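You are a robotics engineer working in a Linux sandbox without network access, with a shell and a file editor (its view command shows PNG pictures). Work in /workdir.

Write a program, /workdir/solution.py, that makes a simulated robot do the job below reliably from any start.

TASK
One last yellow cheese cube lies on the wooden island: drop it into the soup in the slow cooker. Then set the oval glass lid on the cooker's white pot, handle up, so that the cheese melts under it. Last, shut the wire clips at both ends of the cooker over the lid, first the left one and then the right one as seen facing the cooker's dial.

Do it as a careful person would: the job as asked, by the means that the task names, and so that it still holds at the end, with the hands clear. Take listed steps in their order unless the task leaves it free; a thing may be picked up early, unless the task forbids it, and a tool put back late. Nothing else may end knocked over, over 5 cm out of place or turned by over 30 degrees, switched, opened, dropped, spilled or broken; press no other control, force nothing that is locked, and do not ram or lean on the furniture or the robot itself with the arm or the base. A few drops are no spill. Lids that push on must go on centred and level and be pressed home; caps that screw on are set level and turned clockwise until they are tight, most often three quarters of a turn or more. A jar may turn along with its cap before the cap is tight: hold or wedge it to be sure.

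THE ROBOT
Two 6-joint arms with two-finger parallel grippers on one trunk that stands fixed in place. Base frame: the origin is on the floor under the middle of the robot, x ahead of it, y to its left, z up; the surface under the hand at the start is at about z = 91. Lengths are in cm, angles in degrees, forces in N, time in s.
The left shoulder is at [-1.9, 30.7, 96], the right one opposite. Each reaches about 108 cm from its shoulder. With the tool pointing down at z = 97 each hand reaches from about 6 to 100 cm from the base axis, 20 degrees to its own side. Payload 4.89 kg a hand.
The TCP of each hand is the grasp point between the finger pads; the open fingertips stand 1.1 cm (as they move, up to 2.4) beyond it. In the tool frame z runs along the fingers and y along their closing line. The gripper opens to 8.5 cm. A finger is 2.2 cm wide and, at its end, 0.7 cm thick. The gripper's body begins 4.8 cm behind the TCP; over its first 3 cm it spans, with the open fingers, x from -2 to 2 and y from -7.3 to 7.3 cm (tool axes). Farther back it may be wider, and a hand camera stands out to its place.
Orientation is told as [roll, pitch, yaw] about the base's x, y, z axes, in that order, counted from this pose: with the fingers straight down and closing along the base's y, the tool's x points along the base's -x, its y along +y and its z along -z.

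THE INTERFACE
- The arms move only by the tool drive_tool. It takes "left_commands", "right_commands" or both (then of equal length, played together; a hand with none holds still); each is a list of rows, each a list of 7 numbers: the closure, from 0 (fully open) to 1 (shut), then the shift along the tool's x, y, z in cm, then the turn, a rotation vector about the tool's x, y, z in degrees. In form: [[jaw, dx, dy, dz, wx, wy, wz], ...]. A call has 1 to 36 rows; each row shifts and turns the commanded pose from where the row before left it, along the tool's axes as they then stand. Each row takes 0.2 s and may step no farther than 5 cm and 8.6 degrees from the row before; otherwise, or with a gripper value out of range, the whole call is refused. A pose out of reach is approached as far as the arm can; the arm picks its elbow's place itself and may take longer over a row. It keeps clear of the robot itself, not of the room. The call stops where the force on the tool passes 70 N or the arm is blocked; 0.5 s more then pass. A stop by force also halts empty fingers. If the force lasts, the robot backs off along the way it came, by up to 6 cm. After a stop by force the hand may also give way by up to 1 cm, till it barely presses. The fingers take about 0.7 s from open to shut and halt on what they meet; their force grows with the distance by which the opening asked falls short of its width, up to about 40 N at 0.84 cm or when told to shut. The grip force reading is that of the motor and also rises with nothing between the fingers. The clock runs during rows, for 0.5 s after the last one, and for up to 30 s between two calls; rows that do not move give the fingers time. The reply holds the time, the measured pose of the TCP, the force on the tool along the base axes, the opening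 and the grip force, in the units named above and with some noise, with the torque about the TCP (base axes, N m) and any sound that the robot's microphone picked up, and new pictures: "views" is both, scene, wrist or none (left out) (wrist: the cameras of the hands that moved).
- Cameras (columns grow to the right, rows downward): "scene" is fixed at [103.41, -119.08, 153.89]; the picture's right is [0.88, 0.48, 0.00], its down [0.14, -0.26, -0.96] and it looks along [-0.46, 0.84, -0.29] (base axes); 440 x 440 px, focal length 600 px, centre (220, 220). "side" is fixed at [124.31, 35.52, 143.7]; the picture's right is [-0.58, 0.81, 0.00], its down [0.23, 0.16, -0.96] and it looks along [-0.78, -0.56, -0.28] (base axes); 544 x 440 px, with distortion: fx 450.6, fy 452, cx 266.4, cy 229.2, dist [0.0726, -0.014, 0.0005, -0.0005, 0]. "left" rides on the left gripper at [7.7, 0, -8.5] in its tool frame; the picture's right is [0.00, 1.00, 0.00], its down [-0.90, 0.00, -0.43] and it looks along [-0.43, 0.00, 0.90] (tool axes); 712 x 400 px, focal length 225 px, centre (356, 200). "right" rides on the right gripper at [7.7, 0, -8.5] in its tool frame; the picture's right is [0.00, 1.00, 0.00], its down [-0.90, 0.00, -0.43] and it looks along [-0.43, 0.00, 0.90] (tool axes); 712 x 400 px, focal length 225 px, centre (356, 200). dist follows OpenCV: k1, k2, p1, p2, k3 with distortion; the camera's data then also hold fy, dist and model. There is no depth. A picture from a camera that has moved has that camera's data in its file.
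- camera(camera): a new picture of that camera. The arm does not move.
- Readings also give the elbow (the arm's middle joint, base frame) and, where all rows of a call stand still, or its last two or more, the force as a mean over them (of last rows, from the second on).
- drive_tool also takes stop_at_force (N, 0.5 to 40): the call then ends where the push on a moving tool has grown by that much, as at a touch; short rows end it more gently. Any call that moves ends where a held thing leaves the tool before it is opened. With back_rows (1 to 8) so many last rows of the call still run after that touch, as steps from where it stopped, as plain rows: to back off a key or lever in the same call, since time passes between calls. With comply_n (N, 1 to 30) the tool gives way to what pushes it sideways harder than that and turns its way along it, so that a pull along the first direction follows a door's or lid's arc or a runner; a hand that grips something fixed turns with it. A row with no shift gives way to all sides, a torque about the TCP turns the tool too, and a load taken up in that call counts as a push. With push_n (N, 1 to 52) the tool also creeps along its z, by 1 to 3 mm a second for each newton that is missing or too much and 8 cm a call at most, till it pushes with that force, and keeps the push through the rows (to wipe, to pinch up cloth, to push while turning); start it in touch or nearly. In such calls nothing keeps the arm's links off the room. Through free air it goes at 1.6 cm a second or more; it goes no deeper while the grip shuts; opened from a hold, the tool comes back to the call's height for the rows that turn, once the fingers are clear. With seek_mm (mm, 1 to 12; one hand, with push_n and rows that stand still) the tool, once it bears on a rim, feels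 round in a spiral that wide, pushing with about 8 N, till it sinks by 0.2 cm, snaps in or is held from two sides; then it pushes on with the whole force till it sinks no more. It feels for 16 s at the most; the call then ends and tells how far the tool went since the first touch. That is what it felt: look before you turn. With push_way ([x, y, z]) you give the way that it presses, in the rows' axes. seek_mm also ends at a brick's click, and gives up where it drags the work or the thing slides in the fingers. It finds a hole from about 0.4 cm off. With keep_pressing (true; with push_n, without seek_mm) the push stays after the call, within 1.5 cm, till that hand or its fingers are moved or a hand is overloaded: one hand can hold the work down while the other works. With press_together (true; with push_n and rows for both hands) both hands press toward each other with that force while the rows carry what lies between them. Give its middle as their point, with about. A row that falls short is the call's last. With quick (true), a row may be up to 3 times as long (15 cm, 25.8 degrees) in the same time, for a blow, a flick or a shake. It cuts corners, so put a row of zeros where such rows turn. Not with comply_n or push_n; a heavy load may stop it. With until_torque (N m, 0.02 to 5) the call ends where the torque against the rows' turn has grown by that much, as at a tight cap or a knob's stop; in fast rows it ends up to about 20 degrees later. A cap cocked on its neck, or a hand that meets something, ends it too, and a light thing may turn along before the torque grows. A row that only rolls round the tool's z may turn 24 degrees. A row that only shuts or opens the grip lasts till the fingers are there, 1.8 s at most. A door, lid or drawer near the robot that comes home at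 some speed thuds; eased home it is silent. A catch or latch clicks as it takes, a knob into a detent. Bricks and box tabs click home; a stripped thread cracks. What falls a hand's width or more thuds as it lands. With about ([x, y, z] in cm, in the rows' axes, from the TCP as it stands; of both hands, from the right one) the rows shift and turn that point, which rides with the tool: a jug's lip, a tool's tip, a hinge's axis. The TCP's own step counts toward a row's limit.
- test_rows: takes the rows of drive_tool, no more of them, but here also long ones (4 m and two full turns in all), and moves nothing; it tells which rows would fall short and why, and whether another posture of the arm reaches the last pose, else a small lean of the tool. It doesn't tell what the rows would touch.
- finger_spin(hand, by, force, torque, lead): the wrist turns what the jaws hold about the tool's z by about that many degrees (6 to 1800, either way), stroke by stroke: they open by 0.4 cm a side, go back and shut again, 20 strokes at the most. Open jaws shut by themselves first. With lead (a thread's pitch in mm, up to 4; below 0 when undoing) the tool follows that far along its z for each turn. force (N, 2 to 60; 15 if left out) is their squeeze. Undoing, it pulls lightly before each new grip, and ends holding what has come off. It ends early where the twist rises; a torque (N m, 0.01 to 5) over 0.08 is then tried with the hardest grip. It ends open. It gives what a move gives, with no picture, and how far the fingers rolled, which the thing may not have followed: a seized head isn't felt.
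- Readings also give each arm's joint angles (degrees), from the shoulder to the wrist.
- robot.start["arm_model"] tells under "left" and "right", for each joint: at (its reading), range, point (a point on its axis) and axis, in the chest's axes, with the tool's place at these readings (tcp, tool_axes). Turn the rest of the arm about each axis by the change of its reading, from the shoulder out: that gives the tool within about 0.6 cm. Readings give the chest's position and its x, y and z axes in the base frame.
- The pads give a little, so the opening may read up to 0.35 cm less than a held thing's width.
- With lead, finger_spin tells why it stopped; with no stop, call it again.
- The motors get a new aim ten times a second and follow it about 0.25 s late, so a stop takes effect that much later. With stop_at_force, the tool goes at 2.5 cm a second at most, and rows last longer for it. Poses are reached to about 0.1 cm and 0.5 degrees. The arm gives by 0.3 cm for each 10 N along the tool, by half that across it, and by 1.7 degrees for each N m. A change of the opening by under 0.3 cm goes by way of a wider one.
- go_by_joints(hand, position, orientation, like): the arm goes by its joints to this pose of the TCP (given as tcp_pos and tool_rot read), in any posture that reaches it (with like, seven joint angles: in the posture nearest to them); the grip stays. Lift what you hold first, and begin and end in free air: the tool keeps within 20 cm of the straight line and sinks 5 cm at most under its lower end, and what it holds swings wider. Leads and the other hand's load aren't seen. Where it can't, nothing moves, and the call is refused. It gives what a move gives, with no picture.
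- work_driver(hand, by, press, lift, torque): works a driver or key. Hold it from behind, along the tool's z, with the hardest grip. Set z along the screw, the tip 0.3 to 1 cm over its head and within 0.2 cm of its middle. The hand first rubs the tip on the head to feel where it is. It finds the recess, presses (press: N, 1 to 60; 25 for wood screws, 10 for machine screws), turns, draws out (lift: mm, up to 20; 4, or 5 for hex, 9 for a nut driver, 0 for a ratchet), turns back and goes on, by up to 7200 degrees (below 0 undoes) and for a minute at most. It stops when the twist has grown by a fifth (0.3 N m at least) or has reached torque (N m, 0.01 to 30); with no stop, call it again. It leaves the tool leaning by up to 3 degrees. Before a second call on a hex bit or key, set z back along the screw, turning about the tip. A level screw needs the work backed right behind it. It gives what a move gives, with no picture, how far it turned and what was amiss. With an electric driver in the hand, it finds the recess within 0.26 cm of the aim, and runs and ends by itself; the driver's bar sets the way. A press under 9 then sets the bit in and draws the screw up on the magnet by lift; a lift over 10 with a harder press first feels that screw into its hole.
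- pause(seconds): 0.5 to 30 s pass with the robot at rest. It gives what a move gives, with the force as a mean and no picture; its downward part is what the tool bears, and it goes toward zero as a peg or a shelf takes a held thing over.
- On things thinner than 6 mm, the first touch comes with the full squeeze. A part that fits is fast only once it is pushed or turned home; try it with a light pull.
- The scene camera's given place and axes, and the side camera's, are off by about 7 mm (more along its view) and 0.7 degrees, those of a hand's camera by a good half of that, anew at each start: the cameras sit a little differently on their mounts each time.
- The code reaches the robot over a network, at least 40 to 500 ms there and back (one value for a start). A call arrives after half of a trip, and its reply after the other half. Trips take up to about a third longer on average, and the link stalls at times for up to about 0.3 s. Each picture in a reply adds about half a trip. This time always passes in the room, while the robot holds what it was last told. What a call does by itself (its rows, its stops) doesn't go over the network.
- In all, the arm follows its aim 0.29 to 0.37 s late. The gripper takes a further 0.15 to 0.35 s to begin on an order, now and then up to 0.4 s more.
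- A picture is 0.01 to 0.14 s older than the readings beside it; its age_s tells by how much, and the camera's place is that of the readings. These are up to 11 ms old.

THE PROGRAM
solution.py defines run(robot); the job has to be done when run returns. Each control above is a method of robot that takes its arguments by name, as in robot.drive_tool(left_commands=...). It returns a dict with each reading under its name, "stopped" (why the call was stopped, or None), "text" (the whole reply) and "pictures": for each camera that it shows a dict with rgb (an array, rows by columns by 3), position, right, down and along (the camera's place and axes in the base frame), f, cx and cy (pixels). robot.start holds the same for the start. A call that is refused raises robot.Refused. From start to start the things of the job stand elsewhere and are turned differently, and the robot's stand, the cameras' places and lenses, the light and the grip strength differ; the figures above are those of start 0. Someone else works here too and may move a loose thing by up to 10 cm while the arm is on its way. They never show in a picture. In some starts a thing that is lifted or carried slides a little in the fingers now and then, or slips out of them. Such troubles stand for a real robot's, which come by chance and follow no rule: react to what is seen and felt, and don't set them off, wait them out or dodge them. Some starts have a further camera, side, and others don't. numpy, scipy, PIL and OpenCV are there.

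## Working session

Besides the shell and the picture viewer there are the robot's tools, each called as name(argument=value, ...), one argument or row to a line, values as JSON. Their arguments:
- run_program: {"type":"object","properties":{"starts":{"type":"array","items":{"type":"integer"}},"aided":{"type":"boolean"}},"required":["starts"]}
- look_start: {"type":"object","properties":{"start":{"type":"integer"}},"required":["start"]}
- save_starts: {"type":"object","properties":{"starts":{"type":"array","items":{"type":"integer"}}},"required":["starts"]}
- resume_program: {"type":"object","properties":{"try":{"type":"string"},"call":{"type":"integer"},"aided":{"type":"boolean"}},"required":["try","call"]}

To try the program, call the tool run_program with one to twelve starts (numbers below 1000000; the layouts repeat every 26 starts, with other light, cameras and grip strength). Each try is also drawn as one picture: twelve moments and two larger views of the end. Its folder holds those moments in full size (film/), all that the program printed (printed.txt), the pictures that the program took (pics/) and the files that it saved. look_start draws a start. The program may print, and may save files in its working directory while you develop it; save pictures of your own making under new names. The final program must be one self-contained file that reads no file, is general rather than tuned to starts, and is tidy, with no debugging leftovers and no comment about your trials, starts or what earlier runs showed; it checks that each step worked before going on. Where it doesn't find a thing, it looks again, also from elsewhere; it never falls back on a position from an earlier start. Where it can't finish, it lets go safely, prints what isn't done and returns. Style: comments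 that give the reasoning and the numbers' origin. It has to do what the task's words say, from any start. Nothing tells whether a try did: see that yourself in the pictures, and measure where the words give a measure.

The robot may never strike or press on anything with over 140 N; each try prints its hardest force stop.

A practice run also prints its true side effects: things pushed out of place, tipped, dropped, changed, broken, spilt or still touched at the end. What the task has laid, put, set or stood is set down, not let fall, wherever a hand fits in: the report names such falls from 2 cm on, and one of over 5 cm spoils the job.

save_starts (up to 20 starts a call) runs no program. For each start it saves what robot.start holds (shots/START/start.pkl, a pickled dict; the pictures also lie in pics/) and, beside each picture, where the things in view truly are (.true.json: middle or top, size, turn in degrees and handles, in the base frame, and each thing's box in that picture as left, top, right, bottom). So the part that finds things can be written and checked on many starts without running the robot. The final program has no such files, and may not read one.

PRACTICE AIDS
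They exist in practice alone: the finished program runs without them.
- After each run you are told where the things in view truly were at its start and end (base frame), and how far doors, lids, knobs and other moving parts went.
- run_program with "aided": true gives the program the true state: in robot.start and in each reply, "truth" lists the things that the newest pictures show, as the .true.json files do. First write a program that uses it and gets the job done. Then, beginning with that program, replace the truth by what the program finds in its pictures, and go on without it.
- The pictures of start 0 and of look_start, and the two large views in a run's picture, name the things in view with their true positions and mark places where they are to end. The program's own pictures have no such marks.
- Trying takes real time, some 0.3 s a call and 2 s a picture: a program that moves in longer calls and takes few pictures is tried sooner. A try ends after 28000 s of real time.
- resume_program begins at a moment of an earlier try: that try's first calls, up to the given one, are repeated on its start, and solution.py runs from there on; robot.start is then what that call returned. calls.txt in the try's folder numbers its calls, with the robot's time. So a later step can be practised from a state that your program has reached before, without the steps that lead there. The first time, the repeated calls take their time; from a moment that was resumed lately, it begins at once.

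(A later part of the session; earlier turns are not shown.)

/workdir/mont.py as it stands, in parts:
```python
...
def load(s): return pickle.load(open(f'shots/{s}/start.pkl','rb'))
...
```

View /workdir/v/a.png

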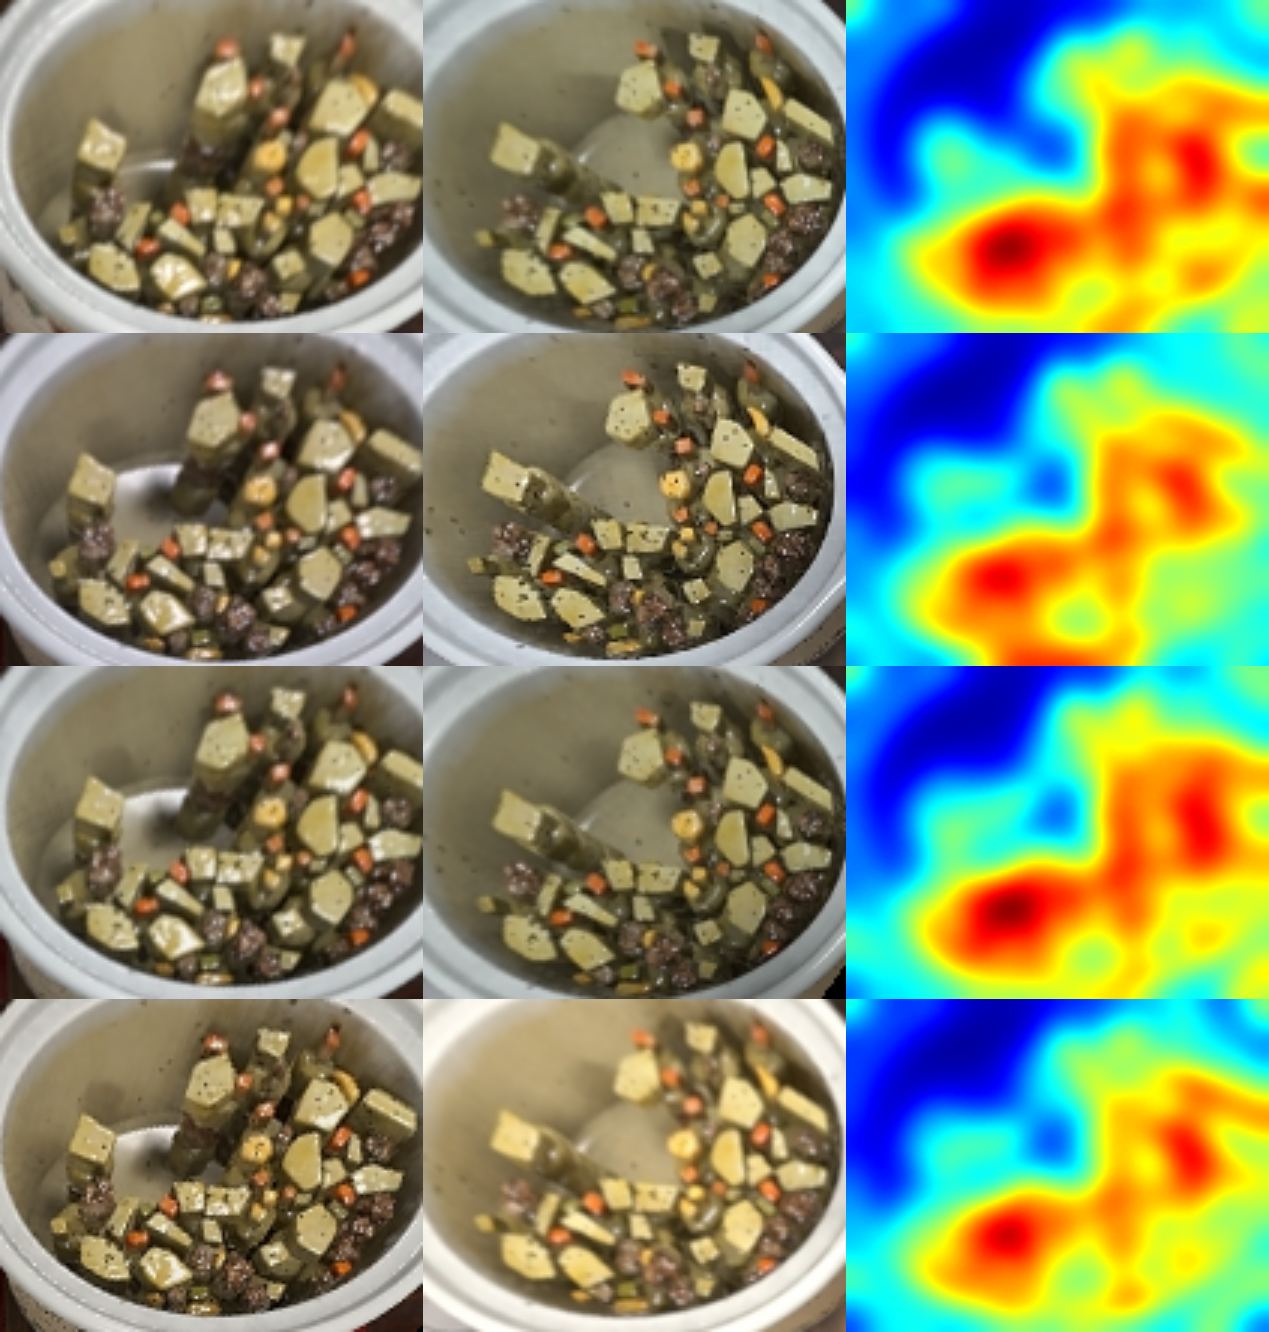

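```bash
cd /workdir; cat dev/feas.py; grep -n "tries\|share" src/*.py; ls /workdir/shots | tr '\n' ' '; python3 - <<'E'
import pickle,glob
for k in sorted(int(d.split('/')[1]) for d in glob.glob('shots/*')):
    s=pickle.load(open(f'shots/{k}/start.pkl','rb'))
    print(k,s['left_tcp_pos'],s['right_tcp_pos'],s['left_tool_rot'],s['chest position'],list(s['pictures']))
print([k for k in s])
E
```

```text
import pickle,types,json,glob,time,sys
exec(open('src/a_head.py').read()+open('src/b_arm.py').read()+open('src/d_plan.py').read())
rng=np.random.default_rng(0)
for s in (range(26) if len(sys.argv)==1 else [6,8,22]*8+[11,13,23,10,0]*2):
    st=pickle.load(open(f'shots/{s}/start.pkl','rb')); T={}
    for f in glob.glob(f'shots/{s}/pics/*.true.json'):
        for t in json.load(open(f))['things']: T.setdefault(t['name'],t)
    rb=types.SimpleNamespace(start=st); arms=[Arm(rb,h,dict(st)) for h in('left','right')]
    pot=Pose.level(*T['stoneware crock']['centre'][:2],111.8,-104); lid=Pose.level(*T['glass lid']['centre'][:2],91,T['glass lid']['yaw']); cube=Pose.level(*T['cheese cube']['centre'],T['cheese cube']['yaw'])
    if len(sys.argv)>1:
        lid=Pose.level(*(lid.p+heading(rng.uniform(0,360))*8)[:2],91,lid.yaw+rng.choice([0,180])); cube=cube.shifted(heading(rng.uniform(0,360))*8)
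    def room(a,cols):
        o=arms[a is arms[0]]; _,_,c,r=o.posture([o.parking]); return Room(cols,pot.p[0]-52,(c[0],r))
    t=time.time()
    o=[]
    for a in arms:
        R=room(a,cooker_columns(pot)+lid_columns(lid))
        d=best_of((a.margin([p,p.shifted(UP*4).backed(6)],R),c,p) for c,p in drop_poses(a,pot.out([-3.5,3,-.6])))
        if d: o+=[(min(d[0],a.margin([g,g.backed(12)],R)),c+d[1],a.name,g.tilt,d[2].tilt,d[2].p[2]) for c,g in cube_grasps(cube)]
    b=best_of(o); out=f'{s:2d} cube '+('NONE' if b is None else '%.1f %s t%.0f drop t%.0f z%.1f'%(b[0],*b[2:]))
    o=[]
    for a in arms:
        R=room(a,cooker_columns(pot))
        ways=[(c,[lid]+w+[pot]) for c,w in lid_ways(lid,pot)]
        for c,g in bar_grasps():
            if a.margin([pot.shifted(UP*HOVER)@g],R)<0: continue
            for tw,w in ways:
                o.append((a.margin([(lid@g).backed(12)]+[p@g for p in w]+[(pot@g).backed(8)],R),c+tw,a.name,g.tilt,np.degrees(np.arctan2(g.R[1,2],g.R[0,2])),tw*200))
    b=best_of(o); out+=' | lid '+('NONE %.1f'%max(x[0] for x in o) if b is None else '%.1f %s t%.0f az%.0f turn %.0f'%(b[0],*b[2:]))
    for side in('left','right'):
        o=[]
        for a in arms:
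            R=room(a,cooker_columns(pot,False)+lid_columns(pot))
            for tilt,inw,flip in itertools.product((55,65,75),(0,10,20),(1,-1)):
                k=clip_stroke(pot,side,tilt,inw,flip)
                o.append((a.margin([k[0].backed(8)]+k,R),abs(tilt-65)/20+inw/15+(flip<0),a.name,tilt,inw,flip))
        b=best_of(o); out+=f' | {side} '+('NONE %.1f'%max(x[0] for x in o) if b is None else '%.1f %s t%.0f in%.0f f%d'%(b[0],*b[2:]))
    print(out,'%.1fs'%(time.time()-t))
src/a_head.py:22:# Lid and pot share one frame: x along the long axis, towards the right clip,
src/c_shapes.py:71:    def __init__(self, tone, height, wires, probes, yaws, twins, tries, least, share):
src/c_shapes.py:73:        self.probes, self.yaws, self.twins, self.tries = probes, yaws, twins, tries
src/c_shapes.py:74:        self.least, self.share = least, share
src/c_shapes.py:88:    return Shape("white", SEAT, wires, probes, range(0, 180, 10), (0, 180), 3, least=35, share=0.55)
src/c_shapes.py:104:    return Shape("white", 0, wires, probes, range(0, 180, 6), (0, 180), 3, least=30, share=0.55)
src/c_shapes.py:111:                 least=3.5, share=0.7)
src/c_sight.py:151:        Its quality is the share of the outline in view that was met; its
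src/c_sight.py:198:        for i, j in sorted(peaks, key=lambda peak: -best[tuple(peak)])[:shape.tries]:
0 1 10 11 12 13 14 15 16 17 18 19 2 20 21 22 23 24 25 3 4 5 6 7 8 9 0 [38.65, 3.08, 131.66] [38.35, -28.19, 131.67] [0.0, 0.0, 0.0] [0.01, -0.01, 96.0] ['scene', 'right', 'left', 'side']
1 [37.75, 9.04, 131.71] [33.03, -20.33, 136.09] [0.0, 0.0, 0.0] [-0.0, 0.01, 96.0] ['scene', 'right', 'left', 'side']
2 [36.57, 12.96, 136.94] [32.32, -21.47, 137.67] [0.0, 0.0, 0.0] [0.01, 0.01, 96.02] ['scene', 'right', 'left', 'side']
3 [38.32, 6.1, 131.7] [38.34, -28.2, 131.7] [0.0, 0.0, 0.0] [0.0, 0.01, 96.0] ['scene', 'right', 'left', 'side']
4 [37.76, 9.0, 131.7] [32.51, -21.21, 136.42] [0.0, 0.0, 0.0] [-0.01, -0.01, 96.01] ['scene', 'right', 'left', 'side']
5 [36.98, 11.75, 136.06] [35.01, -16.73, 137.33] [0.0, 0.0, 0.0] [0.01, -0.01, 96.01] ['scene', 'right', 'left', 'side']
6 [37.29, 10.64, 137.34] [35.68, -15.24, 131.68] [0.0, 0.0, 0.0] [-0.01, 0.0, 96.0] ['scene', 'right', 'left', 'side']
7 [34.99, 16.82, 136.58] [33.83, -18.95, 131.69] [0.0, 0.0, 0.0] [0.01, -0.01, 96.0] ['scene', 'right', 'left', 'side']
8 [36.11, 14.19, 131.71] [34.36, -18.06, 131.68] [0.0, 0.0, 0.0] [-0.01, 0.0, 96.0] ['scene', 'right', 'left', 'side']
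9 [36.27, 13.77, 131.71] [34.25, -18.24, 136.57] [0.0, 0.0, 0.0] [0.01, -0.01, 95.99] ['scene', 'right', 'left', 'side']
10 [38.69, -2.6, 131.67] [32.87, -34.2, 131.68] [0.0, 0.0, 0.0] [-0.0, -0.01, 96.0] ['scene', 'right', 'left', 'side']
11 [38.46, 5.24, 131.71] [33.12, -33.88, 133.83] [0.0, -0.1, -0.1] [0.0, -0.0, 96.02] ['scene', 'right', 'left', 'side']
12 [38.79, 1.66, 131.7] [34.56, -32.49, 131.68] [0.0, 0.0, 0.0] [0.01, 0.0, 95.99] ['scene', 'right', 'left', 'side']
13 [38.79, 1.32, 131.69] [36.93, -29.79, 131.66] [0.0, 0.0, 0.0] [-0.0, -0.0, 96.0] ['scene', 'right', 'left', 'side']
14 [37.16, 11.17, 131.71] [34.63, -17.47, 136.75] [-0.2, 0.0, 0.0] [0.0, 0.02, 96.0] ['scene', 'right', 'left', 'side']
15 [35.18, 16.35, 131.7] [36.12, -14.07, 131.7] [0.0, 0.0, 0.0] [-0.02, -0.01, 96.0] ['scene', 'right', 'left', 'side']
16 [37.47, 10.12, 131.7] [37.14, -29.47, 136.88] [0.0, 0.0, 0.0] [-0.01, 0.01, 96.0] ['scene', 'right', 'left', 'side']
17 [37.9, 8.28, 131.68] [38.35, -27.9, 131.67] [0.0, 0.0, 0.0] [0.0, 0.01, 96.0] ['scene', 'right', 'left', 'side']
18 [37.09, 11.41, 131.68] [33.95, -18.8, 131.68] [0.0, 0.0, 0.0] [0.0, -0.02, 96.01] ['scene', 'right', 'left', 'side']
19 [36.73, 12.61, 137.21] [33.81, -19.09, 135.77] [0.0, -0.1, 0.0] [0.01, -0.01, 96.01] ['scene', 'right', 'left', 'side']
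20 [38.37, 5.93, 131.71] [37.64, -28.84, 136.96] [0.0, 0.0, 0.0] [0.02, 0.01, 95.99] ['scene', 'right', 'left', 'side']
21 [37.17, 11.1, 131.72] [34.76, -17.26, 135.71] [-0.2, 0.0, 0.0] [0.0, 0.0, 96.01] ['scene', 'right', 'left', 'side']
22 [35.86, 14.8, 131.69] [35.41, -15.85, 131.68] [0.0, 0.0, 0.0] [-0.0, -0.01, 96.01] ['scene', 'right', 'left', 'side']
23 [37.74, 9.11, 131.7] [33.26, -19.98, 136.78] [0.0, 0.0, 0.0] [0.01, 0.01, 95.99] ['scene', 'right', 'left', 'side']
24 [38.8, 0.27, 136.4] [38.54, -40.68, 131.69] [0.0, 0.0, 0.0] [0.0, 0.01, 96.0] ['scene', 'right', 'left', 'side']
25 [36.8, 12.32, 136.45] [33.85, -18.95, 131.69] [0.0, 0.0, 0.0] [0.01, -0.02, 96.01] ['scene', 'right', 'left', 'side']
['stopped', 'text', 'clock', 'left_tcp_pos', 'left_tool_rot', 'left_ft_force', 'left_moment', 'left_finger_gap', 'left_grasp_force', 'left_joint angles', 'left_elbow', 'right_tcp_pos', 'right_tool_rot', 'right_ft_force', 'right_moment', 'right_finger_gap', 'right_grasp_force', 'right_joint angles', 'right_elbow', 'chest position', 'chest axes', 'pictures', 'arm_model']
```

```bash
cd /workdir; sed -n 1,200p runs/012_start33/calls.txt | cut -c1-200 | head -100
```

```text
1 1.8 s drive_tool
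2 1.9 s camera
3 3.9 s drive_tool
4 4.1 s camera
5 7.3 s drive_tool
6 7.4 s camera
7 10.6 s drive_tool
8 10.8 s camera
9 15.0 s drive_tool
10 16.6 s drive_tool
11 21.6 s drive_tool
12 21.8 s camera
13 25.8 s drive_tool
14 25.9 s camera
15 28.4 s drive_tool
16 28.5 s camera
17 30.6 s drive_tool
18 32.2 s drive_tool
19 33.3 s pause
20 33.4 s camera
21 37.9 s drive_tool
22 38.1 s camera
23 39.9 s drive_tool
24 40.1 s camera
25 41.7 s drive_tool
26 43.1 s drive_tool
27 43.2 s camera
28 45.3 s drive_tool
29 49.1 s drive_tool
30 49.2 s camera
31 53.7 s drive_tool
32 53.9 s camera
33 56.7 s drive_tool
34 56.8 s camera
35 58.3 s drive_tool
36 59.4 s pause
37 59.5 s camera
38 61.0 s drive_tool
39 62.1 s pause
40 62.3 s camera
41 67.7 s drive_tool
42 68.9 s pause
43 69.0 s camera
44 73.4 s drive_tool
45 73.5 s camera
46 74.6 s drive_tool
47 75.6 s drive_tool
48 76.7 s pause
49 79.8 s drive_tool
50 80.9 s pause
51 81.0 s camera
52 81.3 s camera
53 82.7 s drive_tool
54 82.9 s camera
55 84.3 s drive_tool
56 85.7 s drive_tool
57 85.8 s camera
58 86.0 s camera
59 90.4 s drive_tool
60 92.0 s drive_tool
61 98.2 s drive_tool
62 98.3 s camera
63 100.2 s drive_tool
64 103.2 s drive_tool
65 104.8 s drive_tool
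66 105.8 s drive_tool
67 107.1 s drive_tool
68 107.2 s camera
69 109.2 s drive_tool
70 109.3 s camera
71 112.1 s drive_tool
72 112.2 s camera
73 116.6 s drive_tool
74 118.4 s drive_tool
75 122.6 s drive_tool
76 122.7 s camera
77 124.6 s drive_tool
78 127.6 s drive_tool
79 129.2 s drive_tool
80 130.2 s drive_tool
81 131.5 s drive_tool
82 131.7 s camera
83 133.9 s drive_tool
84 134.0 s camera
85 137.3 s drive_tool
86 137.4 s camera
87 138.9 s drive_tool
88 143.7 s drive_tool
```

```bash
cd /workdir; grep -h -i "slip\|left the\|held" runs/*/printed.txt | cut -c1-300 | head; echo; grep -n -B4 -A8 SLIP runs/011_start6/printed.txt | cut -c1-260; echo; grep -rh "stopped" runs/00*/printed.txt | grep -o "stopped.*" | cut -c1-200 | sed 's/[0-9]\+/N/g' | sort | uniq -c | sort -rn | head -20; echo; cat runs/011_start24/printed.txt | cut -c1-230 | tail -32
```

```text
 49.4 r lift z103.6 g21.9  F [-0.5 -0.2  0.1] M [-0.01  0.    0.03] gap 0.0 stopped in row 1 (right hand): the held thing left the tool; the comma
stopped in row 1 (right hand): the held thing left the tool; the commanded pose is now the measured one
SLIP

10- 46.8 r travel m3.1 n16 err [-0.19  0.05 -0.01] 0.4 F [-0.2 -0.5  0. ] M [ 0.   -0.01  0.  ] gap 3.19 
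11- 60.3 r grip  F [-2.3  0.6  0. ] M [-0.05  0.24 -0.22] gap 1.48 
12- 63.0 r lift  F [-0.3 -0.3 -0.3] M [-0.02 -0.01 -0.01] gap 0.02 
13-lid-pot [ -7.25 -40.35 -17.  ] yaw -89.0 tilt 0 foot [91.0, 98.5] pot [95. -5.]
14:SLIP
15- 68.0 r travel m9.6 n4 err [-0.17 -0.32  0.01] 0.4 F [0.2 0.2 0.3] M [ 0.   -0.02  0.01] gap 3.19 
16- 79.3 r grip  F [-1.8 -0.7  0. ] M [ 0.01  0.18 -0.2 ] gap 1.46 
17- 82.1 r lift  F [-0.7  0.6 -8.3] M [-0.02  0.06  0.02] gap 1.46 
18-lid-pot [ -7.25 -40.35  -8.1 ] yaw -88.0 tilt 1 foot [99.7, 107.6] pot [95. -5.]
19- 88.4 r over err [-0.04 -0.22  0.02] 0.5 F [ 0.4 -0.6 -8.7] M [0.01 0.09 0.03] gap 1.46 
20-lid-pot [0.36 0.61 5.8 ] yaw -99.0 tilt 4 foot [112.8, 122.3] pot [95. -5.]
21- 93.5 r set (0, 0, 0) err [ 0.06 -0.03  1.65] 0.9 F [ 0.5 -0.6 -8.2] M [-0.02  0.15  0.01] gap 1.46 stopped in r..and): the force on the tool changed
22-   dF [0.  1.3 2.2] dM [-0.39 -0.14  0.14] z 1.73

      7 stopped in row N (right hand): the force on the tool changed by as muc
      3 stopped in row N (right hand): the arm was blocked (upper arm on something outside); the commanded pose is now the measured one
      1 stopped': None, 'text': 'every row is in reach', 'every row is in reach': '', 'truth': [{'name': 'cheese cube', 'centre': [N.N, -N.N, N.N], 'size': [N.N, N.N, N.N], 'yaw': -N.N, 'tilt': N, 'foot_t
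      1 stopped', 'text', 'clock', 'left_tcp_pos', 'left_tool_rot', 'left_ft_force', 'left_moment', 'left_finger_gap', 'left_grasp_force', 'left_joint angles', 'left_elbow', 'right_tcp_pos', 'right_tool_rot',
      1 stopped in row N (right hand): the held thing left the tool; the commanded pose is now the measured one
      1 stopped in row N (right hand): the held thing left the tool; the comma
      1 stopped in row N (right hand): the force on the tool changed by as much as was asked; the commanded pose now lies on the row's line, as far along as the tool got

 35.9 r open  F [ 0.3  0.4 -0.2] M [ 0.01 -0.01  0.01] gap 3.98 
cube [ 83.7 -27.1 100.1]
lid plan 2.003154974107929 right 10.000000000000012 [-1.13374740e-18 -1.85155001e-02  6.60500662e+00]
 43.5 r travel m2.8 n14 err [ 0.2  -0.65 -0.19] 0.4 F [ 0.1 -0.5 -0.2] M [ 0.04 -0.03 -0.02] gap 3.2 
 55.9 r grip  F [-3.4  0.5 -0.1] M [-0.06 -0.16  0.  ] gap 1.44 
 58.9 r lift  F [ 1.  -0.4 -8.1] M [-0.01  0.02 -0.02] gap 1.44 
lid-pot [ -7.25 -40.77  -8.2 ] yaw -90.0 tilt 1 foot [99.7, 107.6] pot [ 80. -30.]
 65.7 r over err [-0.09  0.3  -0.04] 0.4 F [ 0.3  0.6 -7.7] M [-0.01  0.01  0.01] gap 1.44 
lid-pot [-0.17 -0.15  6.1 ] yaw -104.0 tilt 1 foot [113.9, 121.9] pot [ 80. -30.]
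 71.5 r set (0, 0, 0) err [ 0.07 -0.07 -0.02] 0.2 F [ 1.5 -0.9 -7.9] M [ 0.04  0.01 -0.03] gap 1.44 stopped in r..hand): the force on the tool change
   dF [-1.   0.1 -0.2] dM [0.05 0.03 0.03] z 0.01
    lid-pot [0.07 0.12 3.7 ] yaw -104.0 tilt 0 foot [111.7, 119.3] pot [ 80. -30.]
 74.8 r open  F [-0.5 -0.6  0.8] M [ 0.03 -0.01  0.03] gap 3.17 
lid-pot [0.07 0.12 3.7 ] yaw -104.0 tilt 0 foot [111.8, 119.3] pot [ 80. -30.]
Traceback (most recent call last):
  File "solution.py", line 601, in run
    x=X(robot); x.survey(); x.cheese(); x.lidjob(x.pot); x.clip('left'); x.clip('right')
                                                         ~~~~~~^^^^^^^^
  File "solution.py", line 588, in clip
    m,_,a,k=best_of(o); s.use(a); a.grip(0); out=clip_frame(pot,side).R[:,0]
                        ~~~~~^^^
  File "solution.py", line 516, in use
    if np.linalg.norm(o.pose.p-o.parking.p)>3: s.travel(o,o.parking)
                                               ~~~~~~~~^^^^^^^^^^^^^
  File "solution.py", line 509, in travel
    if m<0: raise Trouble('no route %.1f'%m)
            ^^^^^^^^^^^^^^^^^^^^^^^^^^^^^^^^
<run_path>.Trouble: no route -1.0
```

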